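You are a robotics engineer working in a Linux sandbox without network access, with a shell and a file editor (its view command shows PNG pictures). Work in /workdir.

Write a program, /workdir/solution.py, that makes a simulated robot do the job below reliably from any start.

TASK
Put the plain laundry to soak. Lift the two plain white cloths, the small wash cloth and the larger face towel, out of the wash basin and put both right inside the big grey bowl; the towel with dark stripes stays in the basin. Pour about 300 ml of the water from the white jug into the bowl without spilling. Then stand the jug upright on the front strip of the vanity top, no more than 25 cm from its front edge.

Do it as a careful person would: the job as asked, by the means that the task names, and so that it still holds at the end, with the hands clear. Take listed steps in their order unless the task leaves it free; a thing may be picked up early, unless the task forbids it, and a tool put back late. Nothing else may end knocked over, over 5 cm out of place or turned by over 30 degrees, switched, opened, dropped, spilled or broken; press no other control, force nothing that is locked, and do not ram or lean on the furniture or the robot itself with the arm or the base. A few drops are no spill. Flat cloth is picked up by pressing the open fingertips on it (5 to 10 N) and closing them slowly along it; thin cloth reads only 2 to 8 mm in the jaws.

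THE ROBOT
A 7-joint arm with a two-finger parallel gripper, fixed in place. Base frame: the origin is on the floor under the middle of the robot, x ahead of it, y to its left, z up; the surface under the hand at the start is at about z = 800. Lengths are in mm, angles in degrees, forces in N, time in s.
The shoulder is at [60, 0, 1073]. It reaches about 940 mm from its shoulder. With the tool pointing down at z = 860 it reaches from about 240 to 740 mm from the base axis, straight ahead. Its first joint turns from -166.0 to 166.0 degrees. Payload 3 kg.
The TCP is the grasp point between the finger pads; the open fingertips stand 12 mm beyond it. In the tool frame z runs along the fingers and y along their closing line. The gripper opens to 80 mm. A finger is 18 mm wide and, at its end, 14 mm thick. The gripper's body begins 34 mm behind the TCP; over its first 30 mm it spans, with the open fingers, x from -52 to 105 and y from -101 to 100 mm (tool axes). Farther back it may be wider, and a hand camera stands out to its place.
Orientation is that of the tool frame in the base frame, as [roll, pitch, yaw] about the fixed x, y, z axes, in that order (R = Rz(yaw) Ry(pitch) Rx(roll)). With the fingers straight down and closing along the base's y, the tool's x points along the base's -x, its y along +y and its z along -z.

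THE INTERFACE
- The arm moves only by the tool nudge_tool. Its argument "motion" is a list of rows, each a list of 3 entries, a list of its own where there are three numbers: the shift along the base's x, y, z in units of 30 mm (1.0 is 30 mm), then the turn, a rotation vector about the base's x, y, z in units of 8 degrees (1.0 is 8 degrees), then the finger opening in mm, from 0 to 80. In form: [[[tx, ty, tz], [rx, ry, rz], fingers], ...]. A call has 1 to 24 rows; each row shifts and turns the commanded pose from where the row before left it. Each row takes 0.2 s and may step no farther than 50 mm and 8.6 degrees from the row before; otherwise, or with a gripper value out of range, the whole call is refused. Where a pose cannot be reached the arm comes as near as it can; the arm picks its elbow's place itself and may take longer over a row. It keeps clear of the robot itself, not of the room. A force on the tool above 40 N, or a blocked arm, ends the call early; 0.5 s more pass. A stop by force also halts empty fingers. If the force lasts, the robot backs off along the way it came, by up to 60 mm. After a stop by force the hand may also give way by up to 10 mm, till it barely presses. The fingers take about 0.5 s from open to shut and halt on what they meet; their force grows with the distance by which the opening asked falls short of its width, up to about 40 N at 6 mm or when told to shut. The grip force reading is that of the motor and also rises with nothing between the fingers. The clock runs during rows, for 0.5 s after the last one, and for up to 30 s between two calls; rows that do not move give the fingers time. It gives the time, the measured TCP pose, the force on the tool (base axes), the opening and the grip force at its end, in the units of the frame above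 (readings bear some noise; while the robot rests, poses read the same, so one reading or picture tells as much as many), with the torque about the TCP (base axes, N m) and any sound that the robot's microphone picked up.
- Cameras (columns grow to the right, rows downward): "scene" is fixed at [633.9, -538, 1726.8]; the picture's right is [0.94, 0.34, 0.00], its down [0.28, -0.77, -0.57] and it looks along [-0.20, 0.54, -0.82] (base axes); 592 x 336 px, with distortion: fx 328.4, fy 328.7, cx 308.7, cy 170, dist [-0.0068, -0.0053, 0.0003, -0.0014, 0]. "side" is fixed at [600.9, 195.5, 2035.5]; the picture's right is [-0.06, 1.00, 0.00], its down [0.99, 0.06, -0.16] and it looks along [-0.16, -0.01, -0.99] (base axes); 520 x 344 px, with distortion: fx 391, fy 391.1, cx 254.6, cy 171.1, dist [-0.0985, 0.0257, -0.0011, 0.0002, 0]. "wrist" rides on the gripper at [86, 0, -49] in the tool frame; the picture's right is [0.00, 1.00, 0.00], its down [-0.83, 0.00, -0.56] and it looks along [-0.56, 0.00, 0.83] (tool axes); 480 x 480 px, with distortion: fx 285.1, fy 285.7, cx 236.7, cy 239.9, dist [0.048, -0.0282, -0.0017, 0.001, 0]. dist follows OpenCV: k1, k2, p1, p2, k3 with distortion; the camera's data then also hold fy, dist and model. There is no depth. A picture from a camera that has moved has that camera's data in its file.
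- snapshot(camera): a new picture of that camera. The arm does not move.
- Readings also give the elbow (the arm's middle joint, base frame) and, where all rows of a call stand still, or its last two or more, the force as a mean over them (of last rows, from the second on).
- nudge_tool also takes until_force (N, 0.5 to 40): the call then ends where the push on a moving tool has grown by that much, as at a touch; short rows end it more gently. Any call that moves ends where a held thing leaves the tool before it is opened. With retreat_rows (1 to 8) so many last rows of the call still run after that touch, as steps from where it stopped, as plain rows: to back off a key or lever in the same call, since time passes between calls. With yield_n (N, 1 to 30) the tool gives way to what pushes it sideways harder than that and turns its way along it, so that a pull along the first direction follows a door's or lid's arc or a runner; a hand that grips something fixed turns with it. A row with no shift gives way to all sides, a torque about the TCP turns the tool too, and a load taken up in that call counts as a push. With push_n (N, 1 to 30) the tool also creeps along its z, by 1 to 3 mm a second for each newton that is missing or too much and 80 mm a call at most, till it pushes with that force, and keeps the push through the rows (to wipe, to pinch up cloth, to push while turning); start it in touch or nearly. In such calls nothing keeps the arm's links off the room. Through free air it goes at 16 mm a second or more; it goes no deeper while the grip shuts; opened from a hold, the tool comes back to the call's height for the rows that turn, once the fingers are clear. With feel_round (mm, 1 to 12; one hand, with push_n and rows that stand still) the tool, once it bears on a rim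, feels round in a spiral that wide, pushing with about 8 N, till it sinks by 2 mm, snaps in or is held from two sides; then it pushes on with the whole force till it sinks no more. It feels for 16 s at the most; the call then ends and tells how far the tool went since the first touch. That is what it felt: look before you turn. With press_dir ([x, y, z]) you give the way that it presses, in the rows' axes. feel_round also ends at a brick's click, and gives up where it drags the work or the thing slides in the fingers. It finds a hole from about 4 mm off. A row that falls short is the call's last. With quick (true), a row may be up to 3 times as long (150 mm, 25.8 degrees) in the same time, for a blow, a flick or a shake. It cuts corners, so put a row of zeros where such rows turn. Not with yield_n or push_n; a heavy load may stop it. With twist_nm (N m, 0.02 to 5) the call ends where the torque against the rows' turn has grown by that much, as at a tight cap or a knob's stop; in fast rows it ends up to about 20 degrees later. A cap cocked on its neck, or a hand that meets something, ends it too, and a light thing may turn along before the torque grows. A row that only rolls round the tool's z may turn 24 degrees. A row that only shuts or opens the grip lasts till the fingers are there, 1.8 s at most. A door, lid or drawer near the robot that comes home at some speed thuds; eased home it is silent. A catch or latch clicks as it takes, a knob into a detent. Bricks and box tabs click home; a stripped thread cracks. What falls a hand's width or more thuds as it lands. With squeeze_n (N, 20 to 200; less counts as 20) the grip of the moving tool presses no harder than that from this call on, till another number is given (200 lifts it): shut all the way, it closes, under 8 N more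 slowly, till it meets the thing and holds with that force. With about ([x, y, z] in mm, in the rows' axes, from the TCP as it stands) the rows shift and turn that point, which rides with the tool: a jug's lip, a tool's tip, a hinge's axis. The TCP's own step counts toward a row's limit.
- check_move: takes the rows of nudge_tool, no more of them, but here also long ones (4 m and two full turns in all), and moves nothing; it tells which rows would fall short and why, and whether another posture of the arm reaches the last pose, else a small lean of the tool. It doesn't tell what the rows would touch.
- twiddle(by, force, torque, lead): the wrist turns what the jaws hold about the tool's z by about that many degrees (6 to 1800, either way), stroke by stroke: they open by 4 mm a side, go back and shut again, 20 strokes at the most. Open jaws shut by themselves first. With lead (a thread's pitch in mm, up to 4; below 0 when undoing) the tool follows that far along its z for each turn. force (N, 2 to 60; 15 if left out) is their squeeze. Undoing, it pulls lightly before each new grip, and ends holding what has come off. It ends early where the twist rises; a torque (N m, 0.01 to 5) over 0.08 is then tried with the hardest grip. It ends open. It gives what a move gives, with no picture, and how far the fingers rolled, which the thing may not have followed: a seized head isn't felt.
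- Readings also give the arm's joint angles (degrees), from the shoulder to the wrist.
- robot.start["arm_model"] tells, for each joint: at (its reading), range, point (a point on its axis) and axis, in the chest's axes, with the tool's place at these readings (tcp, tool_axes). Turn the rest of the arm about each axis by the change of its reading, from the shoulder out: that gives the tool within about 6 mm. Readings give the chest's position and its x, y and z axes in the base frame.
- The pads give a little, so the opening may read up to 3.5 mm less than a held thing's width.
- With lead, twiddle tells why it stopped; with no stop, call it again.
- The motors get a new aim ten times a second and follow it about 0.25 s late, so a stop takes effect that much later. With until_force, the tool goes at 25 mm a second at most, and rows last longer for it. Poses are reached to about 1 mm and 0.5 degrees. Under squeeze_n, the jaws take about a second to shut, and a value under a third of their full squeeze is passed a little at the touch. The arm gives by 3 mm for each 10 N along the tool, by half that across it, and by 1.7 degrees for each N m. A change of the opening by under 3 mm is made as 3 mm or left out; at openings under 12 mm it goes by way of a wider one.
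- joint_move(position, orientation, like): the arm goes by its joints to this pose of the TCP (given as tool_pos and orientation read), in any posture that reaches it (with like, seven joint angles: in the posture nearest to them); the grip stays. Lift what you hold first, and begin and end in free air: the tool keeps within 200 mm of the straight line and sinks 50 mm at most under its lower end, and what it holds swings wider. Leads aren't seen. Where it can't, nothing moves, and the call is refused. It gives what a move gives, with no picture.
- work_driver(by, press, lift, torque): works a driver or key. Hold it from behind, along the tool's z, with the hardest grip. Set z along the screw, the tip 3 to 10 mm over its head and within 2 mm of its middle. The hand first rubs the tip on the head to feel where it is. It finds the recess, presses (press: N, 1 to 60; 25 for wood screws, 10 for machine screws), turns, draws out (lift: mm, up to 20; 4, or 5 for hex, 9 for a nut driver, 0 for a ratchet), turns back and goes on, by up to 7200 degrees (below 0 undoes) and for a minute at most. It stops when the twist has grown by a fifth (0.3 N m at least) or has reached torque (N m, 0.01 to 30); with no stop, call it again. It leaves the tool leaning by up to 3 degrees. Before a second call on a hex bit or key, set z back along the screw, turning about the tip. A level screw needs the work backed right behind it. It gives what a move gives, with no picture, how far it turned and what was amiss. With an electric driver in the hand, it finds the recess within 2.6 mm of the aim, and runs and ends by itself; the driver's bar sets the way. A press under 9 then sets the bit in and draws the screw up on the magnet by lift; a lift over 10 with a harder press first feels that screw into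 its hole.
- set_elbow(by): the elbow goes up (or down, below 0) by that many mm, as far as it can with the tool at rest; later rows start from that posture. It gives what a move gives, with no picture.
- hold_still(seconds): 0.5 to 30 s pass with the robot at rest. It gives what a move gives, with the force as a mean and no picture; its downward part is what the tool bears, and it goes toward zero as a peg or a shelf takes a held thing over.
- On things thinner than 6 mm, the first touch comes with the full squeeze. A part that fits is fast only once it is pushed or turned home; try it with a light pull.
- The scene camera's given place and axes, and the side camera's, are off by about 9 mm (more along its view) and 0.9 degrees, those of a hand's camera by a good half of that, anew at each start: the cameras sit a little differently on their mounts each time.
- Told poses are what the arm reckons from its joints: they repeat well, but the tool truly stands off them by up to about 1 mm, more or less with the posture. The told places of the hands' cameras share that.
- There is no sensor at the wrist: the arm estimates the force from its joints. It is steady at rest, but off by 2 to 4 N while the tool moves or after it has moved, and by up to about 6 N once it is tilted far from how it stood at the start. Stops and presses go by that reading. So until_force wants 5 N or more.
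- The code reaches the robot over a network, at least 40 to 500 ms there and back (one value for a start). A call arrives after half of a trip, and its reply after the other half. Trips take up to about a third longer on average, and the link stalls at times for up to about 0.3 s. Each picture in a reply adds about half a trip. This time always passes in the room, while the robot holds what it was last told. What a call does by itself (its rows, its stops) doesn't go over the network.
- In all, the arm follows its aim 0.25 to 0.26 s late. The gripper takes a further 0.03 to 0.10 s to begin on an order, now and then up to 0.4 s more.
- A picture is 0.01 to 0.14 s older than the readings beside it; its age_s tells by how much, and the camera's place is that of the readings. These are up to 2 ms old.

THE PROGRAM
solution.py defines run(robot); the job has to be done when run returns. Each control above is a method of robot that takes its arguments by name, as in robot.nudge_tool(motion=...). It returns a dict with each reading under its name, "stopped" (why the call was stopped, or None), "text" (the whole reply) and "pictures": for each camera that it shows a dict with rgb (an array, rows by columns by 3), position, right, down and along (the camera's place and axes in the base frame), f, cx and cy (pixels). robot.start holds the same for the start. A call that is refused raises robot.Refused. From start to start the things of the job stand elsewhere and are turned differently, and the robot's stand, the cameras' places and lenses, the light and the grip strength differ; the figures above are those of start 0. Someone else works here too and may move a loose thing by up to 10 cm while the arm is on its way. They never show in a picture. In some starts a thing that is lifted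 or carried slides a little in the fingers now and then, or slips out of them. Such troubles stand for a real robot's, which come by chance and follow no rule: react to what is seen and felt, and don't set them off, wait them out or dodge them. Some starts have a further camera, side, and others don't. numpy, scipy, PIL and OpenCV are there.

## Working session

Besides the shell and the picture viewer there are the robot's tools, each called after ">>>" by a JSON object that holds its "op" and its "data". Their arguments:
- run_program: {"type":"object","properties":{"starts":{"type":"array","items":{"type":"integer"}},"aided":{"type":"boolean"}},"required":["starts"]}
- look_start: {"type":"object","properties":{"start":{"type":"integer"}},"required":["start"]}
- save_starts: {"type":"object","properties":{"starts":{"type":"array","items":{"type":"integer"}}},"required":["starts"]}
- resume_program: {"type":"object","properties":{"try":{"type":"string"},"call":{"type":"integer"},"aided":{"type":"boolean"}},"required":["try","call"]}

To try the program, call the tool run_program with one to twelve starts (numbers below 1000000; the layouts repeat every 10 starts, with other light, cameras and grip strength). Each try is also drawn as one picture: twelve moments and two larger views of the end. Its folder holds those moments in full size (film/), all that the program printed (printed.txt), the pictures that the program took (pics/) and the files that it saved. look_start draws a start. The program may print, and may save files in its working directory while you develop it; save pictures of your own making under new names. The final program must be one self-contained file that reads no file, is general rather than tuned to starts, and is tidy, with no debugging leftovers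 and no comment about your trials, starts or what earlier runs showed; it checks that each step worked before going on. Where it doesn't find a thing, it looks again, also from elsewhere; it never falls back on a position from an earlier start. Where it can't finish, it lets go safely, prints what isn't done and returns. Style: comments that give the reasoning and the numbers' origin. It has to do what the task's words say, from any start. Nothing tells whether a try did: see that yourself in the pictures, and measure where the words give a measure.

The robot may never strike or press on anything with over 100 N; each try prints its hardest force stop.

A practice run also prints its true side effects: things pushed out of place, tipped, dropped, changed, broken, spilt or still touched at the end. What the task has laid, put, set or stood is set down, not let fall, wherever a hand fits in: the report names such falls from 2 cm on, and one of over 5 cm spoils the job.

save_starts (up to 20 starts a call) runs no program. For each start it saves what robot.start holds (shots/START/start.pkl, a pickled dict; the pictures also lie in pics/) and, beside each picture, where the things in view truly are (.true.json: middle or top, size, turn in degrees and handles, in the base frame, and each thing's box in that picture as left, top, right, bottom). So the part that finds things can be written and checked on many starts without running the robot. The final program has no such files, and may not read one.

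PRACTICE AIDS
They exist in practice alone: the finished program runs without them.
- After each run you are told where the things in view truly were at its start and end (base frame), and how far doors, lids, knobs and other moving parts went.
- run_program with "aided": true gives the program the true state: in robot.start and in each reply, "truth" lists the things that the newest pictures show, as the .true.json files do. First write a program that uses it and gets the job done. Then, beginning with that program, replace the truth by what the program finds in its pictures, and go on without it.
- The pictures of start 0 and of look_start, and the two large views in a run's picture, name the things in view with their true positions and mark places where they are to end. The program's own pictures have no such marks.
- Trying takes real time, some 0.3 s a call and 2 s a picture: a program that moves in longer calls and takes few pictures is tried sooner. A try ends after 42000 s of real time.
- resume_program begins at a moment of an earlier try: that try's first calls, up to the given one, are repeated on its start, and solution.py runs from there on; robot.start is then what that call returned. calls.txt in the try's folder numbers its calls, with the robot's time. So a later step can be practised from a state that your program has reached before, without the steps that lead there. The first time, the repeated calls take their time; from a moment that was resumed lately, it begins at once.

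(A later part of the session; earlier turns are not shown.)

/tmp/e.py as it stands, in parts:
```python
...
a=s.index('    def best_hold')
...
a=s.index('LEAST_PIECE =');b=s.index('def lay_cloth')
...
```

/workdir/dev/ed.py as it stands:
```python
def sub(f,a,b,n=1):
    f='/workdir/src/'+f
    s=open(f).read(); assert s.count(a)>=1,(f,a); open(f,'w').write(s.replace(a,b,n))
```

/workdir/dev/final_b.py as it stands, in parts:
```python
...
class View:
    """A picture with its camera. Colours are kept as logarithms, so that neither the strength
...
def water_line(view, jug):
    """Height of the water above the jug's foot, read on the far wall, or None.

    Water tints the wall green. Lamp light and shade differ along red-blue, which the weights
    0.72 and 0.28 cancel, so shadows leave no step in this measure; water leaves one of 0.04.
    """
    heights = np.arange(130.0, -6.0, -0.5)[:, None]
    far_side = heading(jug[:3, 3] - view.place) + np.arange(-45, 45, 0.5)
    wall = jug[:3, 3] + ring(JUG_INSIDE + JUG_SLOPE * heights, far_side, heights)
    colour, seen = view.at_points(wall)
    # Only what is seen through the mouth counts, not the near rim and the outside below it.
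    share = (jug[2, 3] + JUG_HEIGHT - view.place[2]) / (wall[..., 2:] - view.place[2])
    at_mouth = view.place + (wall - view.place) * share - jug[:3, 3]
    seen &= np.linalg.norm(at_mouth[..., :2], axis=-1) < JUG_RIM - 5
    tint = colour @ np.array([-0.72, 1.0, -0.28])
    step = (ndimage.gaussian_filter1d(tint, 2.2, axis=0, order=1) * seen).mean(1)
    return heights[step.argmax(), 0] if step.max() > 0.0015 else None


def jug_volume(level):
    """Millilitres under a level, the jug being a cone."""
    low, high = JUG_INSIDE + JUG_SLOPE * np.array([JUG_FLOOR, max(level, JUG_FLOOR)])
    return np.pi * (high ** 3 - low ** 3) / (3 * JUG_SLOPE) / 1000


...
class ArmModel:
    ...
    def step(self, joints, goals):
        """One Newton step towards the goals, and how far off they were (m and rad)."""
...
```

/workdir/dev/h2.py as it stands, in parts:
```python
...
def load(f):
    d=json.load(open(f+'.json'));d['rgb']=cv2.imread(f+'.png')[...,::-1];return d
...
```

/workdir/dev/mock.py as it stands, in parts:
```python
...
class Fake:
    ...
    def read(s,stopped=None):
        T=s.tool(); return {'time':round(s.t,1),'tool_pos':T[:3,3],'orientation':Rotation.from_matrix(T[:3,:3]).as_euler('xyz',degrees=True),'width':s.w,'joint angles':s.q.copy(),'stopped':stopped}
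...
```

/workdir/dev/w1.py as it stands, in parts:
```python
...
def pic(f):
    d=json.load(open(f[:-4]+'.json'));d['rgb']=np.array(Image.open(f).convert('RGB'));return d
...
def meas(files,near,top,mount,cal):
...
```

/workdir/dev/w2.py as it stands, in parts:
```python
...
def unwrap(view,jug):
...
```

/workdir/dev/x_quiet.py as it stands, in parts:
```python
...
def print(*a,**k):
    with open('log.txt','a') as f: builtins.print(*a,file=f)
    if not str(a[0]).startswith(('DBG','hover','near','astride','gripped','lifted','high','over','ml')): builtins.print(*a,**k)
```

View /workdir/view/m.png

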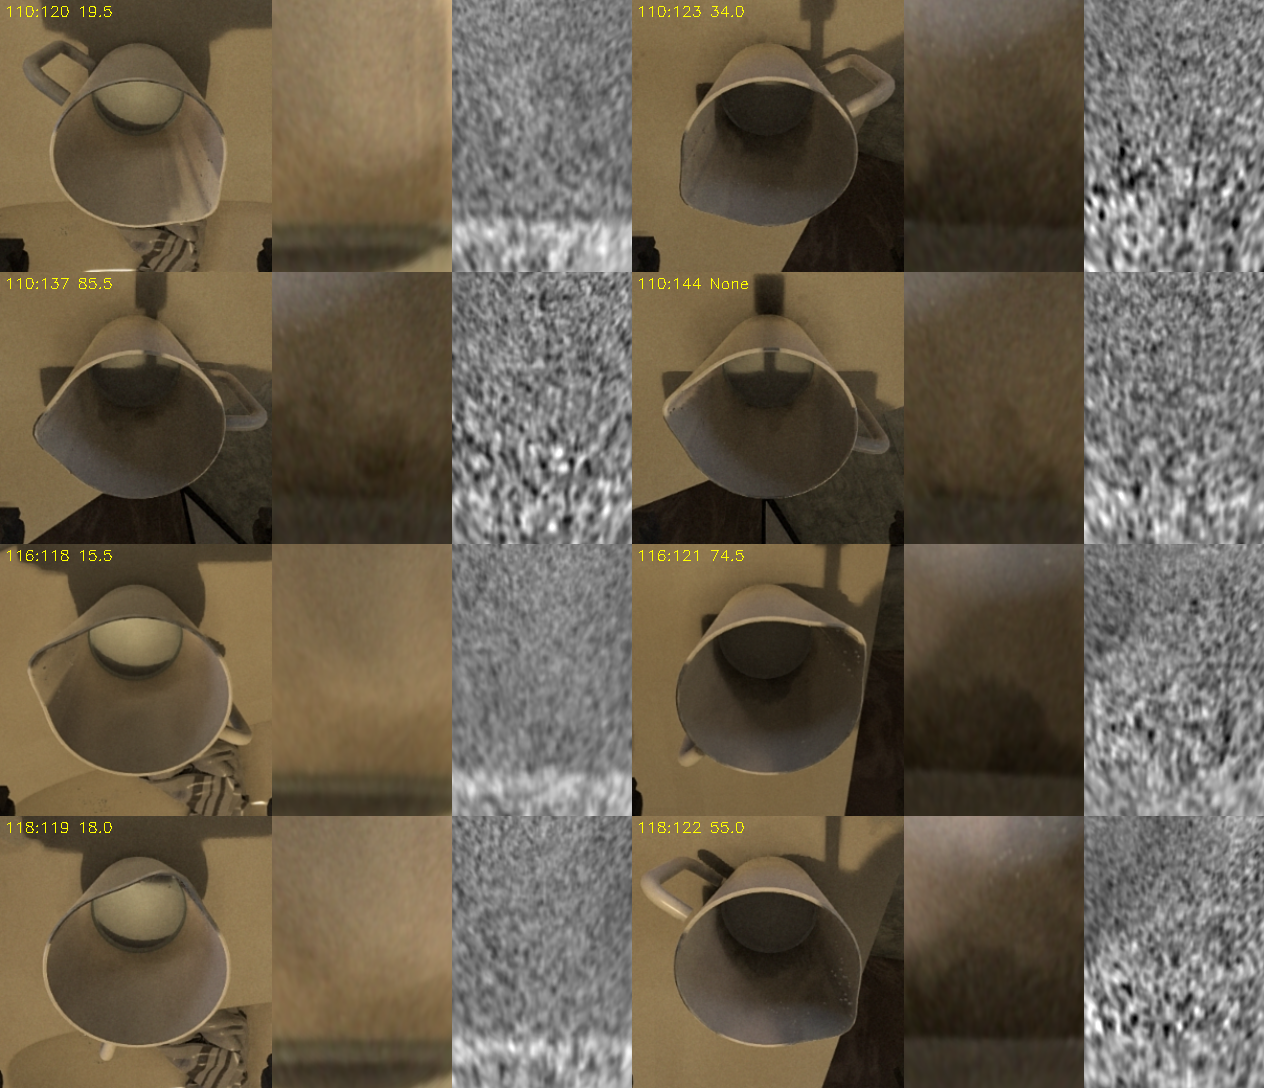

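```bash
cd /workdir && ls runs | sed 's/_start.*//' | uniq -c | tr '\n' ';'; df -h . | tail -1; cat > dev/w3.py <<'EOF'
import sys,os
sys.path.insert(0,'dev')
from w1 import *
from w2 import unwrap
import io,contextlib
for d in sys.argv[1:]:
    name=os.path.basename(d)
    fs=sorted(glob.glob(f'{d}/pics/*_wrist.png'))
    js=[json.load(open(f[:-4]+'.json')) for f in fs]
    sla=[np.degrees(np.arccos(min(-j['along'][2],1))) for j in js]
    k=[i for i in range(len(fs)-4) if np.allclose(sla[i:i+5],[12,50,27,0,27],atol=2)]
    if not k: print(name,'no calibration');continue
    k=k[0]
    tg=lambda j,dist:np.array(j['position'])+dist*np.array(j['along'])
    print(name)
    jug,mount,u=meas(fs[k:k+5],tg(js[k+2],240),800,np.zeros(6),True)
    groups=[u];i=k+5
    sl=[abs(a-27)<0.6 and j['position'][2]<1140 for a,j in zip(sla,js)]
    while i<len(fs)-1:
        if sl[i] and sl[i+1]:
            groups.append(meas(fs[i:i+2],tg(js[i],240),jug[2,3],mount,False)[2]);i+=2
        else:i+=1
    out=[]
    for g in groups:
        o=[]
        for f,m,j in g:
            v=S.View(pic(f),m,True);h,c,seen=unwrap(v,j);o.append((f,c.astype(np.float32),seen,S.water_line(v,j),m,j))
        out.append(o)
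    pickle.dump(out,open(f'/tmp/wl/{name}.pkl','wb'))
EOF
mkdir -p /tmp/wl; ls -d runs/035_* runs/018_* runs/01[0-7]_* runs/03[1-4]_* | OMP_NUM_THREADS=1 OPENBLAS_NUM_THREADS=1 xargs -P 2 -n 6 python dev/w3.py > /tmp/w3.txt 2>&1; ls /tmp/wl | wc -l; grep -c "no calib" /tmp/w3.txt
```

```text
      1 002;      1 003;      1 004;      1 005;     10 006;     12 007;      5 008;      1 009;      4 010;      4 011;     12 012;      6 013;      8 014;      5 015;      4 016;      4 017;     10 018;      1 019;      1 020;      1 021;      1 022;      1 023;      1 024;      1 025;      1 026;      1 027;      1 028;      1 029;      1 030;     12 031;      4 032;      6 033;      3 034;     10 035;/dev/vda        252G  5.4G   76G   7% /
92
0
```

```bash
cd /workdir && cat > dev/w4.py <<'EOF'
import glob,pickle,numpy as np
from scipy import ndimage
H=np.arange(130.0,-6.0,-0.5)
G=[]
for f in sorted(glob.glob('/tmp/wl/*.pkl')):
    for g in pickle.load(open(f,'rb')):
        if len(g)==2:G.append(g)
print(len(G))
def prof(c,seen,sig):
    tint=c@np.array([-0.72,1,-0.28])
    d=ndimage.gaussian_filter1d(tint,sig,axis=0,order=1)*seen
    return d.mean(1),d.std(1)
for sig in (2.2,3,4,5):
  for sm in (8,):
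    Z=[];L=[];N=[]
    for g in G:
        z=[]
        for f,c,seen,old,m,j in g:
            mu,sd=prof(c,seen,sig)
            sd=ndimage.gaussian_filter1d(sd,sm)+2e-4
            z.append(mu/sd)
        L.append([H[a.argmax()] for a in z]);Z.append([a.max() for a in z])
        ref=H[(z[0]+z[1]).argmax()]
        N.append([a[abs(H-ref)>8].max() for a in z])
    Z,L,N=map(np.array,(Z,L,N))
    dis=abs(L[:,0]-L[:,1])
    print(sig,'disagree>=3:',(dis>=3).sum(),'rms',np.sqrt(np.mean(dis[dis<3]**2)).round(2),'peak pct',np.percentile(Z,[0,1,5,25,50]).round(2),'best-of-two pct',np.percentile(Z.max(1),[0,1,5,25]).round(2),'false pct',np.percentile(N,[50,95,99,100]).round(2))
old=[[v[3] for v in g] for g in G]
print('old disagree',sum(None not in o and abs(o[0]-o[1])>=3 for o in old),'none',sum(None in o for o in old))
EOF
python dev/w4.py
```

```text
236
2.2 disagree>=3: 18 rms 1.02 peak pct [0.38 0.44 0.62 1.51 2.05] best-of-two pct [0.47 0.85 1.53 2.04] false pct [0.49 0.79 1.   1.1 ]
3 disagree>=3: 18 rms 0.95 peak pct [0.39 0.43 0.65 1.63 2.26] best-of-two pct [0.44 0.88 1.65 2.23] false pct [0.49 0.82 1.06 1.12]
4 disagree>=3: 13 rms 0.95 peak pct [0.34 0.43 0.69 1.79 2.47] best-of-two pct [0.44 0.91 1.8  2.45] false pct [0.5  0.85 1.12 1.2 ]
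5 disagree>=3: 11 rms 0.94 peak pct [0.34 0.44 0.71 1.93 2.65] best-of-two pct [0.44 0.94 1.93 2.62] false pct [0.5  0.88 1.17 1.29]
old disagree 11 none 11
```

```bash
cd /workdir && cat >> dev/w4.py <<'EOF'
print()
for g,l,z,n in zip(G,L,Z,N):
    if z.min()<1.0 or n.max()>0.9 or abs(l[0]-l[1])>=2.5:
        zz=[]
        for f,c,seen,old,m,j in g:
            mu,sd=prof(c,seen,5);a=mu/(ndimage.gaussian_filter1d(sd,8)+2e-4);zz.append(a)
        ref=H[(zz[0]+zz[1]).argmax()]
        fl=[H[np.where(abs(H-ref)>8,a,-9).argmax()] for a in zz]
        print(g[0][0][5:-10],'old',[None if v[3] is None else float(v[3]) for v in g],'new',l,'z',z.round(2),'false',n.round(2),np.array(fl),'sum',ref)
EOF
python dev/w4.py | tail -n +7
```

```text
011_start20/pics/098 old [53.0, 52.5] new [53.5 53.5] z [2.8  0.93] false [0.67 0.52] [ 8.5 99. ] sum 53.5
011_start20/pics/132 old [14.5, None] new [15. 18.] z [1.97 0.53] false [0.38 0.4 ] [24. 87.] sum 15.5
012_start24/pics/043 old [51.5, 53.0] new [52. 53.] z [3.38 3.2 ] false [0.94 0.57] [-1.  13.5] sum 52.5
012_start31/pics/044 old [52.0, 54.0] new [52.  54.5] z [1.91 2.77] false [0.46 0.58] [ 6.5 17. ] sum 53.5
012_start32/pics/039 old [54.5, 54.5] new [55.  54.5] z [2.95 0.98] false [0.47 0.45] [ 6. 64.] sum 55.0
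012_start36/pics/044 old [54.0, 55.5] new [54.5 55.5] z [4.65 2.29] false [1.14 0.4 ] [ 7.5 75. ] sum 55.0
012_start36/pics/081 old [54.0, 55.0] new [54.5 55.5] z [4.54 1.97] false [1.2  0.44] [-1.  12.5] sum 55.0
012_start38/pics/077 old [55.5, 57.5] new [56.5 57. ] z [5.62 2.14] false [1.13 0.5 ] [ 4.5 73. ] sum 56.5
015_start40/pics/014 old [52.0, 52.5] new [52.5 52.5] z [5.42 3.16] false [0.91 0.53] [11.5  6.5] sum 52.5
015_start56/pics/015 old [52.5, 53.0] new [53.5 53. ] z [3.83 2.23] false [1.04 0.24] [ 7.5 79.5] sum 53.0
016_start62/pics/017 old [53.5, 56.5] new [54.5 57. ] z [2.15 0.86] false [0.36 0.34] [ 6. 26.] sum 55.0
017_start60/pics/032 old [None, None] new [119.  10.] z [0.44 0.69] false [0.44 0.52] [119.   16.5] sum 8.0
017_start62/pics/017 old [54.0, 57.0] new [54.5 57. ] z [2.22 0.75] false [0.43 0.49] [ 7.  -2.5] sum 55.0
018_start100/pics/120 old [17.0, None] new [17.5 20. ] z [3.63 0.65] false [0.36 0.37] [-2.5 93. ] sum 18.0
018_start102/pics/143 old [13.0, 12.0] new [13.5 12. ] z [1.75 0.64] false [0.37 0.6 ] [21.5 85.5] sum 13.0
018_start103/pics/107 old [None, None] new [113.5  71. ] z [0.34 0.44] false [0.28 0.44] [56. 71.] sum 112.5
018_start103/pics/140 old [13.0, None] new [13.5 72. ] z [2.2  0.48] false [0.39 0.48] [41. 72.] sum 14.0
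018_start104/pics/110 old [55.0, 55.0] new [55.5 55.5] z [4.61 4.51] false [1.24 0.75] [ 1.  18.5] sum 55.5
018_start104/pics/142 old [14.5, 15.5] new [15.  15.5] z [3.82 3.66] false [0.47 1.  ] [-3.5 24. ] sum 15.5
018_start106/pics/081 old [53.5, 55.0] new [54.  54.5] z [2.8  0.87] false [0.84 0.61] [ 1.5 17. ] sum 54.5
018_start106/pics/115 old [14.5, 19.0] new [15.5 18. ] z [2.13 0.76] false [0.39 0.51] [102.  66.] sum 16.0
018_start106/pics/122 old [15.0, None] new [15.5 15.5] z [2.12 0.41] false [0.42 0.25] [34. 72.] sum 15.5
018_start107/pics/141 old [None, None] new [53.5 31.5] z [0.34 0.45] false [0.34 0.45] [53.5 31.5] sum 2.5
018_start107/pics/148 old [14.0, None] new [14.5 13.5] z [2.46 0.61] false [0.32 0.4 ] [54.  59.5] sum 14.5
018_start108/pics/135 old [13.5, 14.5] new [14. 14.] z [2.36 0.71] false [0.28 0.41] [58.5 74.5] sum 14.0
018_start109/pics/083 old [54.0, 55.0] new [54.5 55.5] z [4.12 4.41] false [0.97 0.66] [-0.5 18.5] sum 55.0
031_start102/pics/062 old [52.0, 52.5] new [52.5 51. ] z [2.86 0.94] false [1.   0.61] [ 5.5 70.5] sum 52.0
031_start103/pics/024 old [53.0, 53.5] new [53.  53.5] z [3.28 3.74] false [0.91 0.63] [-0.5 19. ] sum 53.5
031_start70/pics/060 old [53.0, 52.5] new [53.5 53.5] z [2.9  1.31] false [1.02 0.35] [ 1. 62.] sum 53.5
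031_start76/pics/023 old [53.5, 52.0] new [54.  53.5] z [2.23 0.82] false [0.58 0.51] [1.  4.5] sum 54.0
031_start78/pics/061 old [54.5, 53.5] new [55. 54.] z [2.89 0.71] false [0.51 0.45] [ 6. 67.] sum 55.0
031_start79/pics/025 old [55.5, 55.0] new [56. 55.] z [4.71 4.53] false [1.17 1.29] [ 3. 17.] sum 55.5
031_start79/pics/060 old [55.5, 55.0] new [56.  55.5] z [5.1  3.95] false [1.17 1.25] [ 7.5 17. ] sum 56.0
033_start77/pics/088 old [53.5, 53.0] new [54.  53.5] z [2.94 2.19] false [0.92 0.45] [ 8.  16.5] sum 54.0
035_start110/pics/085 old [55.0, 57.0] new [55.5 56. ] z [2.76 0.83] false [0.73 0.38] [9.5 5.5] sum 55.5
035_start110/pics/120 old [19.5, 34.0] new [19.5 17. ] z [2.06 0.52] false [0.31 0.35] [79.5 33. ] sum 18.5
035_start110/pics/127 old [18.5, -2.5] new [19. -3.] z [1.4  0.45] false [0.22 0.45] [81. -3.] sum 18.5
035_start110/pics/134 old [19.0, 85.5] new [19. 16.] z [1.96 0.43] false [0.36 0.33] [ 50.  114.5] sum 18.5
035_start110/pics/141 old [20.0, None] new [20.5 19. ] z [1.99 0.54] false [0.5  0.36] [50.5 89. ] sum 20.0
035_start112/pics/144 old [15.5, None] new [16. 54.] z [2.4  0.66] false [0.36 0.66] [-3. 54.] sum 15.5
035_start113/pics/087 old [54.5, 55.5] new [55.  55.5] z [4.53 3.53] false [1.06 0.82] [ 0. 21.] sum 55.5
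035_start113/pics/122 old [15.0, 15.0] new [16.  15.5] z [4.37 3.5 ] false [0.4  1.02] [24. 24.] sum 15.5
035_start114/pics/089 old [54.5, 55.5] new [55.  55.5] z [4.56 4.23] false [1.03 0.86] [ 3.5 15.5] sum 55.5
035_start116/pics/083 old [53.5, 56.0] new [54.5 55.5] z [2.88 0.98] false [0.38 0.4 ] [67. 14.] sum 54.5
035_start116/pics/118 old [15.5, 74.5] new [15.5 75.5] z [1.89 0.48] false [0.34 0.48] [47.  75.5] sum 15.5
035_start116/pics/125 old [15.0, 22.5] new [15. 22.] z [1.85 0.45] false [0.36 0.37] [92.  38.5] sum 15.0
035_start116/pics/132 old [15.0, 18.0] new [16. 18.] z [1.9 1. ] false [0.47 0.36] [58. 87.] sum 17.0
035_start116/pics/139 old [15.5, 15.5] new [16.5 16.5] z [2.19 0.71] false [0.27 0.4 ] [40.  95.5] sum 16.5
035_start117/pics/171 old [14.5, None] new [15.5 15. ] z [2.51 0.57] false [0.35 0.46] [23.5 35. ] sum 15.0
035_start118/pics/119 old [18.0, 55.0] new [19. 55.] z [1.46 0.6 ] false [0.38 0.6 ] [-1.5 55. ] sum 19.5
035_start118/pics/126 old [19.5, 19.5] new [20. 19.] z [1.67 0.49] false [0.38 0.29] [ 0. 66.] sum 20.0
035_start119/pics/083 old [54.0, 54.5] new [54.  54.5] z [3.81 4.63] false [0.94 0.7 ] [ 5. 63.] sum 54.5
```

```bash
cd /workdir && cat > dev/w5.py <<'EOF'
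exec(open('dev/w4.py').read().split("for sig in")[0])
for sig in (3,4,5):
  for th in (0.9,1.0,1.1):
    none=dis=0;dl=[];dh=[]
    for g in G:
        lv=[]
        for f,c,seen,old,m,j in g:
            mu,sd=prof(c,seen,sig);z=mu/(ndimage.gaussian_filter1d(sd,8)+2e-4)
            if z.max()>th:lv.append(H[z.argmax()])
        o=[v[3] for v in g if v[3] is not None]
        if not lv:none+=1
        elif np.ptp(lv)>=3:dis+=1
        elif o and np.ptp(o)<3:(dl if np.mean(lv)<30 else dh).append(np.mean(lv)-np.mean(o))
    print(sig,th,'none',none,'disagree',dis,'low shift %.2f max %.1f'%(np.mean(dl),np.abs(dl).max()),'high shift %.2f max %.1f'%(np.mean(dh),np.abs(dh).max()))
EOF
python dev/w5.py; grep -A6 "018_start103\|017_start60\|018_start107" /tmp/w3.txt | cut -c1-200; grep -ln "def water_line" src/*; cat dev/ed.py; cat dev/build.sh
```

```text
236
3 0.9 none 3 disagree 0 low shift 0.23 max 0.8 high shift 0.13 max 1.2
3 1.0 none 3 disagree 0 low shift 0.23 max 0.8 high shift 0.13 max 1.2
3 1.1 none 3 disagree 0 low shift 0.23 max 0.8 high shift 0.13 max 1.2
4 0.9 none 3 disagree 0 low shift 0.42 max 1.0 high shift 0.25 max 1.0
4 1.0 none 3 disagree 0 low shift 0.42 max 1.0 high shift 0.26 max 1.0
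4 1.1 none 3 disagree 0 low shift 0.42 max 1.0 high shift 0.26 max 1.2
5 0.9 none 3 disagree 0 low shift 0.54 max 1.2 high shift 0.40 max 1.2
5 1.0 none 3 disagree 0 low shift 0.54 max 1.2 high shift 0.40 max 1.2
5 1.1 none 3 disagree 0 low shift 0.54 max 1.2 high shift 0.40 max 1.2
017_start60
   ['009', '011', '015', '018', '020'] spot [0.78, 0.8, 0.75, 0.82, 0.75] jug [429.3 379.  804.4] 49.0 share 0.58 head 0.72 [np.float64(54.0), np.float64(53.5)] [397, 393]
   ['024', '027'] spot [0.72, 0.8] jug [428.6 378.8 804.5] 50.0 share 0.59 head 0.62 [np.float64(55.0), np.float64(55.5)] [405, 409]
   ['032', '035'] spot [0.18, 0.26] jug [402.1 388.2 728.9] 65.0 share 0.05 head 0.36 [None, None] [None, None]
   ['068', '071'] spot [0.74, 0.76] jug [373.9 377.1 804.2] 51.0 share 0.68 head 0.71 [np.float64(55.5), np.float64(55.5)] [409, 409]
017_start62
   ['011', '013', '017', '019', '022'] spot [0.76, 0.86, 0.76, 0.82, 0.76] jug [526.4 220.3 798. ] -91.0 share 0.48 head 0.71 [np.float64(54.0), np.float64(57.0)] [397, 422]
--
018_start103
   ['009', '011', '014', '016', '019'] spot [0.86, 0.88, 0.8, 0.8, 0.72] jug [360.7 144.3 802.5] -88.0 share 0.52 head 0.79 [np.float64(52.0), np.float64(53.5)] [380, 393]
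   ['088', '091'] spot [0.82, 0.85] jug [360.5 144.6 802.9] -89.0 share 0.58 head 0.60 [np.float64(52.5), np.float64(52.5)] [385, 385]
   ['107', '109'] spot [0.41, 0.36] jug [326.  119.5 807.2] 41.0 share 0.04 head 0.44 [None, None] [None, None]
   ['140', '143'] spot [0.81, 0.85] jug [395.  217.8 803.2] -80.0 share 0.42 head 0.61 [np.float64(13.0), None] [74, None]
018_start104
   ['010', '013', '015', '018', '020'] spot [0.87, 0.84, 0.83, 0.83, 0.72] jug [371.5 118.7 810. ] 174.0 share 0.54 head 0.66 [np.float64(55.5), np.float64(56.5)] [409, 418]
--
018_start107
   ['009', '011', '014', '016', '019'] spot [0.76, 0.84, 0.71, 0.82, 0.8] jug [177.4 527.9 805.9] -27.0 share 0.53 head 0.72 [np.float64(52.5), np.float64(52.5)] [385, 385]
   ['050', '053'] spot [0.74, 0.77] jug [-8.000e-01  5.336e+02  8.060e+02] -27.0 share 0.52 head 0.64 [np.float64(53.0), np.float64(53.0)] [389, 389]
   ['107', '110'] spot [0.78, 0.78] jug [ -0.9 533.7 806.1] -26.0 share 0.53 head 0.64 [np.float64(52.5), np.float64(52.5)] [385, 385]
   ['141', '144'] spot [0.79, 0.77] jug [ -1.8 532.8 805.6] -27.0 share 0.63 head 0.62 [None, None] [None, None]
   ['148', '150'] spot [0.77, 0.71] jug [ -1.2 532.6 805.9] -27.0 share 0.68 head 0.68 [np.float64(14.0), None] [82, None]
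018_start108
src/b_vision.py
def sub(f,a,b,n=1):
    f='/workdir/src/'+f
    s=open(f).read(); assert s.count(a)>=1,(f,a); open(f,'w').write(s.replace(a,b,n))
cd /workdir
cat src/*.py | grep -v -E '^\s*(print\("DBG|debug_heap\()' > solution.py
awk 'length>100{print FILENAME": "FNR": "length}' solution.py
python -m pyflakes solution.py 2>/dev/null
python - <<'PY'
import ast,re
s=open('solution.py').read();t=ast.parse(s)
names=[n.name for n in ast.walk(t) if isinstance(n,(ast.FunctionDef,ast.ClassDef))]+re.findall(r'\b[A-Z][A-Z_]{2,}\b',s)
print('used once:',sorted({n for n in names if len(re.findall(r'\b'+n+r'\b',s))<2}))
import solution
print(len(s.splitlines()),'lines', re.findall(r'(?i).*\b(?:dbg|debug|trial|tries|tried|start \d|was seen|earlier)\b.*',s))
PY
```

```bash
cd /workdir && python - <<'EOF'
import sys;sys.path.insert(0,'dev')
from ed import sub
sub('b_vision.py','''    step = (ndimage.gaussian_filter1d(tint, 2.2, axis=0, order=1) * seen).mean(1)
    return heights[step.argmax(), 0] if step.max() > 0.0015 else None
''','''    step = ndimage.gaussian_filter1d(tint, 4.0, axis=0, order=1) * seen
    # The line runs level, so its step is weighed against the scatter along the wall. That gives
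    # 2 to 5 on a lit wall, and under 0.7 for grain alone, which drowns the tint in deep shade.
    clarity = step.mean(1) / (ndimage.gaussian_filter1d(step.std(1), 8.0) + 2e-4)
    return heights[clarity.argmax(), 0] if clarity.max() > 1.0 else None
''')
EOF
bash dev/build.sh; diff solution.py dev/final_b.py; python - <<'EOF'
import sys,glob,pickle,json,numpy as np
from PIL import Image
import solution as S
def pic(f):
    d=json.load(open(f[:-4]+'.json'));d['rgb']=np.array(Image.open(f).convert('RGB'));return d
for p in sorted(glob.glob('/tmp/wl/035*.pkl')+glob.glob('/tmp/wl/018*.pkl')):
    vols=[]
    for g in pickle.load(open(p,'rb')):
        lv=[S.water_line(S.View(pic(f),m,True),j) for f,c,seen,old,m,j in g];lv=[l for l in lv if l is not None]
        vols.append(round(S.jug_volume(np.mean(lv))) if lv and np.ptp(lv)<3 else None)
    print(p[8:-4],vols)
EOF
cat src/*.py dev/x_dbg.py > dev/sol.py; sed -n 1,30p dev/mock.py
```

```text
used once: ['INTER_CUBIC', 'INTER_NEAREST', 'TM_CCORR']
1480 lines ['            with suppress(self.robot.Refused):      # then it is tried again at the next look', '    # From 10 mm over the rim on, a touch can only mean that the jug is not where it was seen.']
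474,478c474,475
<     step = ndimage.gaussian_filter1d(tint, 4.0, axis=0, order=1) * seen
<     # The line runs level, so its step is weighed against the scatter along the wall. That gives
<     # 2 to 5 on a lit wall, and under 0.7 for grain alone, which drowns the tint in deep shade.
<     clarity = step.mean(1) / (ndimage.gaussian_filter1d(step.std(1), 8.0) + 2e-4)
<     return heights[clarity.argmax(), 0] if clarity.max() > 1.0 else None
---
>     step = (ndimage.gaussian_filter1d(tint, 2.2, axis=0, order=1) * seen).mean(1)
>     return heights[step.argmax(), 0] if step.max() > 0.0015 else None
018_start100 [407, 411, 108]
018_start101 [389, 80]
018_start102 [378, 380, 74]
018_start103 [391, 389, None, 78]
018_start104 [413, 409, 91]
018_start105 [409, 409, 409, 407, 108]
018_start106 [395, 397, 89, 93]
018_start107 [387, 391, 389, None, 85]
018_start108 [383, 383, 78]
018_start109 [407, 405, 93]
035_start110 [397, 409, 123, 119, 119, 131]
035_start111 [397, 399, 95]
035_start112 [399, 399, 97]
035_start113 [405, 407, 93]
035_start114 [411, 407, 83]
035_start115 [385, 378, 63]
035_start116 [405, 397, 93, 89, 93, 97]
035_start117 [395, 399, 401, 89]
035_start118 [420, 416, 116, 127]
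035_start119 [399, 399, 95]
"kinematic dry run: perception is replaced by the truth"
import os; os.environ['OMP_NUM_THREADS']='1'; os.environ['OPENBLAS_NUM_THREADS']='1'
import sys,copy,pickle,traceback; sys.path.insert(0,'/workdir/dev')
import sol; from sol import *
cv2.setNumThreads(1)
D=pickle.load(open('/workdir/runs/006_start0/basin.pkl','rb'))
_r=Room(); [setattr(_r,k,D[k]) for k in('top','bowl','jug','vanity')]
sol.print=lambda *a,**k:None
RealHeap=sol.Heap
H0=RealHeap([View(p,D['mount'],True) for p in D['pics'][5:]],_r,grid(BASIN_MIDDLE,BASIN_HALF+40,CELL),110)
STARTS=[pickle.load(open(f'/workdir/shots/{s}/start.pkl','rb')) for s in range(10)]
class Fake:
    class Refused(Exception): pass
    def __init__(s,seed):
        g=s.g=np.random.default_rng(seed); s.start=STARTS[seed%10]; s.m=ArmModel(s.start)
        s.q=np.array(s.start['joint angles'],float); s.cmd=pose(s.start['tool_pos'],turn('xyz',s.start['orientation'])); s.t=0; s.w=80.
        yaw=g.uniform(-52,52); sh=np.array([g.uniform(-295,-185),g.uniform(-400,-150),g.uniform(263,283)])
        w=s.world=Room(); w.vanity=pose(s.m.points[0],turn('z',yaw))@pose(-sh); w.top=w.vanity[2,3]
        w.bowl=w.vanity@pose([178,-443,0],turn('z',90))
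        if seed%4==3: w.bowl=w.vanity@pose([178+g.uniform(-30,40),-443+g.uniform(-90,60),0],turn('z',90+g.uniform(-20,20)))
        while True:
            j=[g.uniform(55,236),g.uniform(-170,120),0]; w.jug=w.vanity@pose(j,turn('z',g.uniform(-180,180)))
            if outside_bowl(w.bowl,w.jug[:3,3])>100: break
        s.desc='yaw %.0f sh %s jug %s %.0f'%(yaw,sh.round(),np.round(j),heading(w.jug[:,0])-yaw)
        s.held=None; s.cloths=0; s.ml=400; s.worst=99; s.spare=99; s.notes=[]; s.calls=0
    def read(s,stopped=None):
        T=s.tool(); return {'time':round(s.t,1),'tool_pos':T[:3,3],'orientation':Rotation.from_matrix(T[:3,:3]).as_euler('xyz',degrees=True),'width':s.w,'joint angles':s.q.copy(),'stopped':stopped}
    def tool(s): return s.m.moves(s.q[None])[0,6]@s.m.tool
    def hold_still(s,seconds): s.t+=seconds; return s.read()
    def joint_move(s,position,orientation,like):
```

```bash
cd /workdir && cp solution.py dev/final_c.py && md5sum solution.py
```

```text
6e875d51fcf3976b37801477b46b5b2e  solution.py
```

>>> {"op": "run_program", "data": {"starts": [120,121,122,123,124,125,126,127,128,129], "aided": false}}

```text
start 120: the program ran to its end; ended at 238 s after 123 calls; force stops 0; side effects: none; picture: runs/036_start120/film.png
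truly, at the start (base frame, mm): small wash cloth middle [757.0, 257.0, 713.0], its own corners [[728.0, 151.0, 756.0], [799.0, 206.0, 720.0], [744.0, 366.0, 692.0], [779.0, 371.0, 691.0]], 26% lying open; soaking bowl middle [438.0, -58.0, 872.0], turned -89.0 degrees; white face towel middle [745.0, 305.0, 719.0], its own corners [[851.0, 358.0, 754.0], [753.0, 374.0, 703.0], [608.0, 283.0, 716.0], [623.0, 344.0, 708.0]], 21% lying open; white jug middle [416.0, 364.0, 870.0], turned -131.0 degrees; front strip of the vanity top top [383.0, 191.0, 797.0], turned -89.0 degrees
truly, at the end (base frame, mm): small wash cloth middle [430.0, -51.0, 861.0], its own corners [[404.0, -66.0, 863.0], [469.0, -63.0, 860.0], [411.0, -5.0, 804.0], [444.0, -63.0, 861.0]], 17% lying open; soaking bowl middle [438.0, -58.0, 872.0], turned -89.0 degrees; white face towel middle [443.0, -59.0, 826.0], its own corners [[435.0, -48.0, 803.0], [434.0, -27.0, 818.0], [356.0, -94.0, 804.0], [415.0, -100.0, 805.0]], 12% lying open; white jug middle [362.0, 363.0, 870.0], turned -130.0 degrees; front strip of the vanity top top [383.0, 191.0, 797.0], turned -89.0 degrees
truly, parts that move: tap lever turns from 0 (shut) to 25 (open) degrees: -0 at the start, -0 to -0 on the way, -0 at the end; tap swivel turns from -45 (shut) to 45 (open) degrees: 31 at the start, 31 to 31 on the way, 31 at the end
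The plain cloths are in the bowl, and the striped towel is still in the basin.
294 of the jug's 391 ml are poured, and it stands 124 mm from the front edge.

start 121: the program ran to its end; ended at 255 s after 126 calls; force stops 0; side effects: none; picture: runs/036_start121/film.png
truly, at the start (base frame, mm): small wash cloth middle [675.0, -417.0, 717.0], its own corners [[582.0, -475.0, 760.0], [671.0, -484.0, 724.0], [739.0, -328.0, 696.0], [768.0, -349.0, 695.0]], 26% lying open; soaking bowl middle [227.0, -433.0, 876.0], turned -132.0 degrees; white face towel middle [699.0, -374.0, 724.0], its own corners [[813.0, -407.0, 758.0], [752.0, -329.0, 708.0], [583.0, -298.0, 721.0], [635.0, -263.0, 713.0]], 21% lying open; white jug middle [380.0, -174.0, 874.0], turned -106.0 degrees; front strip of the vanity top top [355.0, -213.0, 801.0], turned -132.0 degrees
truly, at the end (base frame, mm): small wash cloth middle [225.0, -434.0, 877.0], its own corners [[220.0, -465.0, 846.0], [226.0, -423.0, 899.0], [210.0, -393.0, 847.0], [258.0, -430.0, 857.0]], 14% lying open; soaking bowl middle [227.0, -433.0, 876.0], turned -132.0 degrees; white face towel middle [231.0, -440.0, 828.0], its own corners [[222.0, -438.0, 807.0], [257.0, -382.0, 810.0], [162.0, -398.0, 808.0], [172.0, -466.0, 815.0]], 15% lying open; white jug middle [414.0, -151.0, 874.0], turned -106.0 degrees; front strip of the vanity top top [355.0, -213.0, 801.0], turned -132.0 degrees
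truly, parts that move: tap lever turns from 0 (shut) to 25 (open) degrees: -0 at the start, -0 to -0 on the way, -0 at the end; tap swivel turns from -45 (shut) to 45 (open) degrees: 31 at the start, 31 to 31 on the way, 31 at the end
The plain cloths are in the bowl, and the striped towel is still in the basin.
295 of the jug's 380 ml are poured, and it stands 125 mm from the front edge.

start 122: the program ran to its end; ended at 225 s after 140 calls; force stops 0; side effects: none; picture: runs/036_start122/film.png
truly, at the start (base frame, mm): small wash cloth middle [852.0, 84.0, 720.0], its own corners [[814.0, -19.0, 763.0], [890.0, 29.0, 728.0], [849.0, 194.0, 700.0], [884.0, 196.0, 698.0]], 26% lying open; soaking bowl middle [507.0, -202.0, 880.0], turned -94.0 degrees; white face towel middle [845.0, 133.0, 727.0], its own corners [[955.0, 176.0, 762.0], [859.0, 201.0, 711.0], [707.0, 122.0, 724.0], [726.0, 182.0, 716.0]], 21% lying open; white jug middle [527.0, 242.0, 877.0], turned 90.0 degrees; front strip of the vanity top top [475.0, 50.0, 805.0], turned -94.0 degrees
truly, at the end (base frame, mm): small wash cloth middle [498.0, -202.0, 869.0], its own corners [[506.0, -211.0, 868.0], [531.0, -248.0, 850.0], [450.0, -180.0, 856.0], [547.0, -166.0, 833.0]], 20% lying open; soaking bowl middle [507.0, -202.0, 880.0], turned -94.0 degrees; white face towel middle [512.0, -208.0, 833.0], its own corners [[506.0, -191.0, 811.0], [502.0, -167.0, 824.0], [430.0, -252.0, 812.0], [478.0, -234.0, 811.0]], 13% lying open; white jug middle [483.0, 298.0, 877.0], turned 89.0 degrees; front strip of the vanity top top [475.0, 50.0, 805.0], turned -94.0 degrees
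truly, parts that move: tap lever turns from 0 (shut) to 25 (open) degrees: -0 at the start, -0 to -0 on the way, -0 at the end; tap swivel turns from -45 (shut) to 45 (open) degrees: 31 at the start, 31 to 31 on the way, 31 at the end
The plain cloths are in the bowl, and the striped towel is still in the basin.
302 of the jug's 413 ml are poured, and it stands 123 mm from the front edge.

start 123: the program ran to its end; ended at 172 s after 102 calls; force stops 0; side effects: none; picture: runs/036_start123/film.png
truly, at the start (base frame, mm): small wash cloth middle [781.0, 85.0, 707.0], its own corners [[754.0, -21.0, 750.0], [825.0, 35.0, 714.0], [767.0, 194.0, 686.0], [802.0, 200.0, 685.0]], 26% lying open; soaking bowl middle [468.0, -235.0, 866.0], turned -88.0 degrees; white face towel middle [770.0, 134.0, 714.0], its own corners [[874.0, 188.0, 748.0], [776.0, 202.0, 698.0], [633.0, 109.0, 711.0], [646.0, 170.0, 703.0]], 21% lying open; white jug middle [361.0, 165.0, 864.0], turned 91.0 degrees; front strip of the vanity top top [409.0, 14.0, 792.0], turned -88.0 degrees; patterned pull-over jacket middle [865.0, 52.0, 1384.0], its own corners (two of the hem, then the upper outer ends) [[852.0, 281.0, 1057.0], [858.0, -188.0, 1056.0], [858.0, -205.0, 1633.0], [884.0, 300.0, 1627.0]], the middle of its top edge [872.0, 51.0, 1758.0], 12% lying open
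truly, at the end (base frame, mm): small wash cloth middle [466.0, -266.0, 820.0], its own corners [[493.0, -303.0, 798.0], [493.0, -222.0, 839.0], [458.0, -272.0, 815.0], [499.0, -205.0, 798.0]], 15% lying open; soaking bowl middle [468.0, -235.0, 866.0], turned -88.0 degrees; white face towel middle [452.0, -214.0, 829.0], its own corners [[489.0, -229.0, 823.0], [410.0, -199.0, 798.0], [393.0, -137.0, 801.0], [426.0, -264.0, 814.0]], 17% lying open; white jug middle [398.0, 167.0, 864.0], turned 90.0 degrees; front strip of the vanity top top [409.0, 14.0, 792.0], turned -88.0 degrees
truly, parts that move: tap lever turns from 0 (shut) to 25 (open) degrees: -0 at the start, -0 to -0 on the way, -0 at the end; tap swivel turns from -45 (shut) to 45 (open) degrees: 31 at the start, 31 to 31 on the way, 31 at the end
The plain cloths are in the bowl, and the striped towel is still in the basin.
306 of the jug's 376 ml are poured, and it stands 124 mm from the front edge.

start 124: the program ran to its end; ended at 389 s after 253 calls; force stops 0; side effects: none; picture: runs/036_start124/film.png
truly, at the start (base frame, mm): small wash cloth middle [781.0, 55.0, 707.0], its own corners [[742.0, -47.0, 750.0], [818.0, 0.0, 714.0], [779.0, 165.0, 686.0], [814.0, 166.0, 685.0]], 26% lying open; soaking bowl middle [433.0, -228.0, 866.0], turned -95.0 degrees; white face towel middle [774.0, 104.0, 713.0], its own corners [[885.0, 146.0, 748.0], [789.0, 172.0, 697.0], [636.0, 94.0, 710.0], [656.0, 154.0, 703.0]], 21% lying open; white jug middle [392.0, 117.0, 864.0], turned -6.0 degrees; front strip of the vanity top top [403.0, 25.0, 791.0], turned -95.0 degrees
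truly, at the end (base frame, mm): small wash cloth middle [437.0, -244.0, 819.0], its own corners [[396.0, -250.0, 800.0], [480.0, -257.0, 811.0], [405.0, -197.0, 798.0], [449.0, -216.0, 798.0]], 16% lying open; soaking bowl middle [433.0, -228.0, 866.0], turned -95.0 degrees; white face towel middle [365.0, -90.0, 882.0], its own corners [[489.0, -160.0, 799.0], [331.0, -89.0, 920.0], [319.0, -64.0, 860.0], [356.0, -175.0, 798.0]], 17% lying open; white jug middle [392.0, 117.0, 864.0], turned -6.0 degrees; front strip of the vanity top top [403.0, 25.0, 791.0], turned -95.0 degrees
truly, parts that move: tap lever turns from 0 (shut) to 25 (open) degrees: -0 at the start, -0 to -0 on the way, -0 at the end; tap swivel turns from -45 (shut) to 45 (open) degrees: 31 at the start, 31 to 31 on the way, 31 at the end; hand wash pump slides from 0 (shut) to 11 (open) mm: -0 at the start, -0 to -0 on the way, -0 at the end
Not done or not confirmed: the plain cloths into the bowl; 300 ml poured, the jug on the front strip. Reason: the plain cloths could not all be got into the bowl.

start 125: the program ran to its end; ended at 200 s after 100 calls; force stops 0; side effects: none; picture: runs/036_start125/film.png
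truly, at the start (base frame, mm): small wash cloth middle [448.0, 698.0, 720.0], its own corners [[512.0, 609.0, 763.0], [515.0, 699.0, 728.0], [356.0, 757.0, 700.0], [374.0, 787.0, 698.0]], 26% lying open; soaking bowl middle [492.0, 252.0, 880.0], turned -38.0 degrees; white face towel middle [404.0, 720.0, 727.0], its own corners [[429.0, 835.0, 762.0], [355.0, 770.0, 711.0], [335.0, 599.0, 724.0], [296.0, 649.0, 716.0]], 21% lying open; white jug middle [210.0, 384.0, 877.0], turned 18.0 degrees; front strip of the vanity top top [264.0, 367.0, 805.0], turned -38.0 degrees
truly, at the end (base frame, mm): small wash cloth middle [516.0, 247.0, 834.0], its own corners [[547.0, 197.0, 811.0], [555.0, 229.0, 848.0], [457.0, 255.0, 822.0], [490.0, 262.0, 811.0]], 16% lying open; soaking bowl middle [492.0, 252.0, 880.0], turned -38.0 degrees; white face towel middle [481.0, 274.0, 837.0], its own corners [[531.0, 279.0, 824.0], [437.0, 286.0, 811.0], [439.0, 191.0, 811.0], [493.0, 197.0, 830.0]], 18% lying open; white jug middle [229.0, 410.0, 877.0], turned 18.0 degrees; front strip of the vanity top top [264.0, 367.0, 805.0], turned -38.0 degrees
truly, parts that move: dryer switch slides from 0 (shut) to 12 (open) mm: -0 at the start, -0 to -0 on the way, -0 at the end; tap lever turns from 0 (shut) to 25 (open) degrees: -0 at the start, -0 to -0 on the way, -0 at the end; tap swivel turns from -45 (shut) to 45 (open) degrees: 31 at the start, 31 to 31 on the way, 31 at the end; body wash pump slides from 0 (shut) to 11 (open) mm: -0 at the start, -0 to -0 on the way, -0 at the end
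The plain cloths are in the bowl, and the striped towel is still in the basin.
303 of the jug's 403 ml are poured, and it stands 126 mm from the front edge.

start 126: the program ran to its end; ended at 177 s after 99 calls; force stops 0; side effects: none; picture: runs/036_start126/film.png
truly, at the start (base frame, mm): small wash cloth middle [605.0, 528.0, 721.0], its own corners [[651.0, 428.0, 764.0], [670.0, 516.0, 728.0], [526.0, 603.0, 700.0], [549.0, 629.0, 699.0]], 26% lying open; soaking bowl middle [563.0, 81.0, 880.0], turned -49.0 degrees; white face towel middle [566.0, 558.0, 728.0], its own corners [[613.0, 666.0, 762.0], [528.0, 615.0, 711.0], [475.0, 452.0, 725.0], [447.0, 509.0, 717.0]], 21% lying open; white jug middle [254.0, 463.0, 878.0], turned 83.0 degrees; front strip of the vanity top top [361.0, 238.0, 805.0], turned -49.0 degrees
truly, at the end (base frame, mm): small wash cloth middle [578.0, 75.0, 819.0], its own corners [[535.0, 100.0, 812.0], [700.0, 32.0, 812.0], [482.0, 40.0, 816.0], [529.0, 165.0, 812.0]], 35% lying open; soaking bowl middle [563.0, 81.0, 880.0], turned -49.0 degrees; white face towel middle [565.0, 86.0, 849.0], its own corners [[569.0, 86.0, 832.0], [522.0, 122.0, 825.0], [502.0, 36.0, 817.0], [574.0, 31.0, 839.0]], 15% lying open; white jug middle [212.0, 427.0, 878.0], turned 81.0 degrees; front strip of the vanity top top [361.0, 238.0, 805.0], turned -49.0 degrees; dryer plug middle [124.0, 809.0, 1257.0], turned 41.0 degrees; dryer switch middle [246.0, 822.0, 1190.0], slid to -0.0 (shut 0.0, open 12.0)
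truly, parts that move: dryer switch slides from 0 (shut) to 12 (open) mm: -0 at the start, -0 to -0 on the way, -0 at the end; tap lever turns from 0 (shut) to 25 (open) degrees: -0 at the start, -0 to -0 on the way, -0 at the end; tap swivel turns from -45 (shut) to 45 (open) degrees: 31 at the start, 31 to 31 on the way, 31 at the end
The plain cloths are in the bowl, and the striped towel is still in the basin.
298 of the jug's 409 ml are poured, and it stands 124 mm from the front edge.

start 127: the program ran to its end; ended at 203 s after 120 calls; force stops 0; side effects: none; picture: runs/036_start127/film.png
truly, at the start (base frame, mm): small wash cloth middle [393.0, 704.0, 717.0], its own corners [[456.0, 614.0, 760.0], [459.0, 704.0, 724.0], [301.0, 764.0, 696.0], [319.0, 794.0, 695.0]], 26% lying open; soaking bowl middle [433.0, 257.0, 876.0], turned -39.0 degrees; white face towel middle [349.0, 726.0, 723.0], its own corners [[375.0, 841.0, 758.0], [301.0, 776.0, 707.0], [279.0, 606.0, 720.0], [241.0, 656.0, 712.0]], 21% lying open; white jug middle [160.0, 538.0, 874.0], turned 153.0 degrees; front strip of the vanity top top [207.0, 374.0, 801.0], turned -39.0 degrees
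truly, at the end (base frame, mm): small wash cloth middle [446.0, 242.0, 828.0], its own corners [[433.0, 193.0, 807.0], [483.0, 291.0, 824.0], [384.0, 261.0, 808.0], [436.0, 269.0, 807.0]], 16% lying open; soaking bowl middle [433.0, 257.0, 876.0], turned -39.0 degrees; white face towel middle [421.0, 258.0, 835.0], its own corners [[474.0, 271.0, 815.0], [395.0, 289.0, 813.0], [372.0, 174.0, 808.0], [437.0, 192.0, 811.0]], 18% lying open; white jug middle [-18.0, 542.0, 874.0], turned 152.0 degrees; front strip of the vanity top top [207.0, 374.0, 801.0], turned -39.0 degrees
truly, parts that move: dryer switch slides from 0 (shut) to 12 (open) mm: -0 at the start, -0 to -0 on the way, -0 at the end; tap lever turns from 0 (shut) to 25 (open) degrees: -0 at the start, -0 to -0 on the way, -0 at the end; tap swivel turns from -45 (shut) to 45 (open) degrees: 31 at the start, 31 to 31 on the way, 31 at the end
The plain cloths are in the bowl, and the striped towel is still in the basin.
290 of the jug's 387 ml are poured, and it stands 124 mm from the front edge.

start 128: the program ran to its end; ended at 251 s after 124 calls; force stops 0; side effects: none; picture: runs/036_start128/film.png
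truly, at the start (base frame, mm): small wash cloth middle [759.0, 148.0, 712.0], its own corners [[728.0, 43.0, 755.0], [800.0, 96.0, 719.0], [749.0, 258.0, 691.0], [784.0, 262.0, 690.0]], 26% lying open; soaking bowl middle [433.0, -159.0, 871.0], turned -90.0 degrees; white face towel middle [749.0, 197.0, 719.0], its own corners [[856.0, 247.0, 753.0], [759.0, 265.0, 703.0], [612.0, 177.0, 716.0], [628.0, 238.0, 708.0]], 21% lying open; white jug middle [328.0, 252.0, 869.0], turned -29.0 degrees; front strip of the vanity top top [385.0, 91.0, 796.0], turned -90.0 degrees; dryer switch middle [684.0, 607.0, 1181.0], slid to -0.0 (shut 0.0, open 12.0)
truly, at the end (base frame, mm): small wash cloth middle [425.0, -148.0, 859.0], its own corners [[425.0, -179.0, 859.0], [439.0, -135.0, 899.0], [393.0, -142.0, 854.0], [476.0, -101.0, 821.0]], 20% lying open; soaking bowl middle [433.0, -159.0, 871.0], turned -90.0 degrees; white face towel middle [435.0, -149.0, 823.0], its own corners [[450.0, -186.0, 802.0], [398.0, -128.0, 803.0], [446.0, -65.0, 806.0], [393.0, -207.0, 804.0]], 14% lying open; white jug middle [399.0, 252.0, 869.0], turned -29.0 degrees; front strip of the vanity top top [385.0, 91.0, 796.0], turned -90.0 degrees
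truly, parts that move: dryer switch slides from 0 (shut) to 12 (open) mm: -0 at the start, -0 to -0 on the way, -0 at the end; tap lever turns from 0 (shut) to 25 (open) degrees: -0 at the start, -0 to -0 on the way, -0 at the end; tap swivel turns from -45 (shut) to 45 (open) degrees: 31 at the start, 31 to 31 on the way, 31 at the end; hand wash pump slides from 0 (shut) to 11 (open) mm: -0 at the start, -0 to -0 on the way, -0 at the end; body wash pump slides from 0 (shut) to 11 (open) mm: -0 at the start, -0 to -0 on the way, -0 at the end
The plain cloths are in the bowl, and the striped towel is still in the basin.
298 of the jug's 387 ml are poured, and it stands 125 mm from the front edge.

start 129: the program ran to its end; ended at 221 s after 124 calls; force stops 0; side effects: none; picture: runs/036_start129/film.png
truly, at the start (base frame, mm): small wash cloth middle [564.0, -539.0, 717.0], its own corners [[463.0, -583.0, 760.0], [551.0, -604.0, 725.0], [641.0, -461.0, 697.0], [667.0, -485.0, 695.0]], 26% lying open; soaking bowl middle [118.0, -489.0, 877.0], turned -140.0 degrees; white face towel middle [595.0, -500.0, 724.0], its own corners [[702.0, -550.0, 759.0], [653.0, -463.0, 708.0], [491.0, -408.0, 721.0], [548.0, -381.0, 713.0]], 21% lying open; white jug middle [361.0, -190.0, 874.0], turned 31.0 degrees; dryer plug middle [854.0, -64.0, 1253.0], turned -50.0 degrees
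truly, at the end (base frame, mm): small wash cloth middle [101.0, -497.0, 866.0], its own corners [[141.0, -523.0, 868.0], [93.0, -527.0, 864.0], [82.0, -458.0, 843.0], [153.0, -490.0, 855.0]], 18% lying open; soaking bowl middle [118.0, -489.0, 877.0], turned -140.0 degrees; white face towel middle [118.0, -488.0, 825.0], its own corners [[115.0, -478.0, 808.0], [146.0, -451.0, 808.0], [73.0, -452.0, 808.0], [73.0, -528.0, 814.0]], 18% lying open; white jug middle [375.0, -207.0, 874.0], turned 31.0 degrees; front strip of the vanity top top [278.0, -290.0, 802.0], turned -140.0 degrees
truly, parts that move: tap lever turns from 0 (shut) to 25 (open) degrees: -0 at the start, -0 to -0 on the way, -0 at the end; tap swivel turns from -45 (shut) to 45 (open) degrees: 31 at the start, 31 to 31 on the way, 31 at the end
The plain cloths are in the bowl, and the striped towel is still in the basin.
319 of the jug's 376 ml are poured, and it stands 126 mm from the front edge.
```

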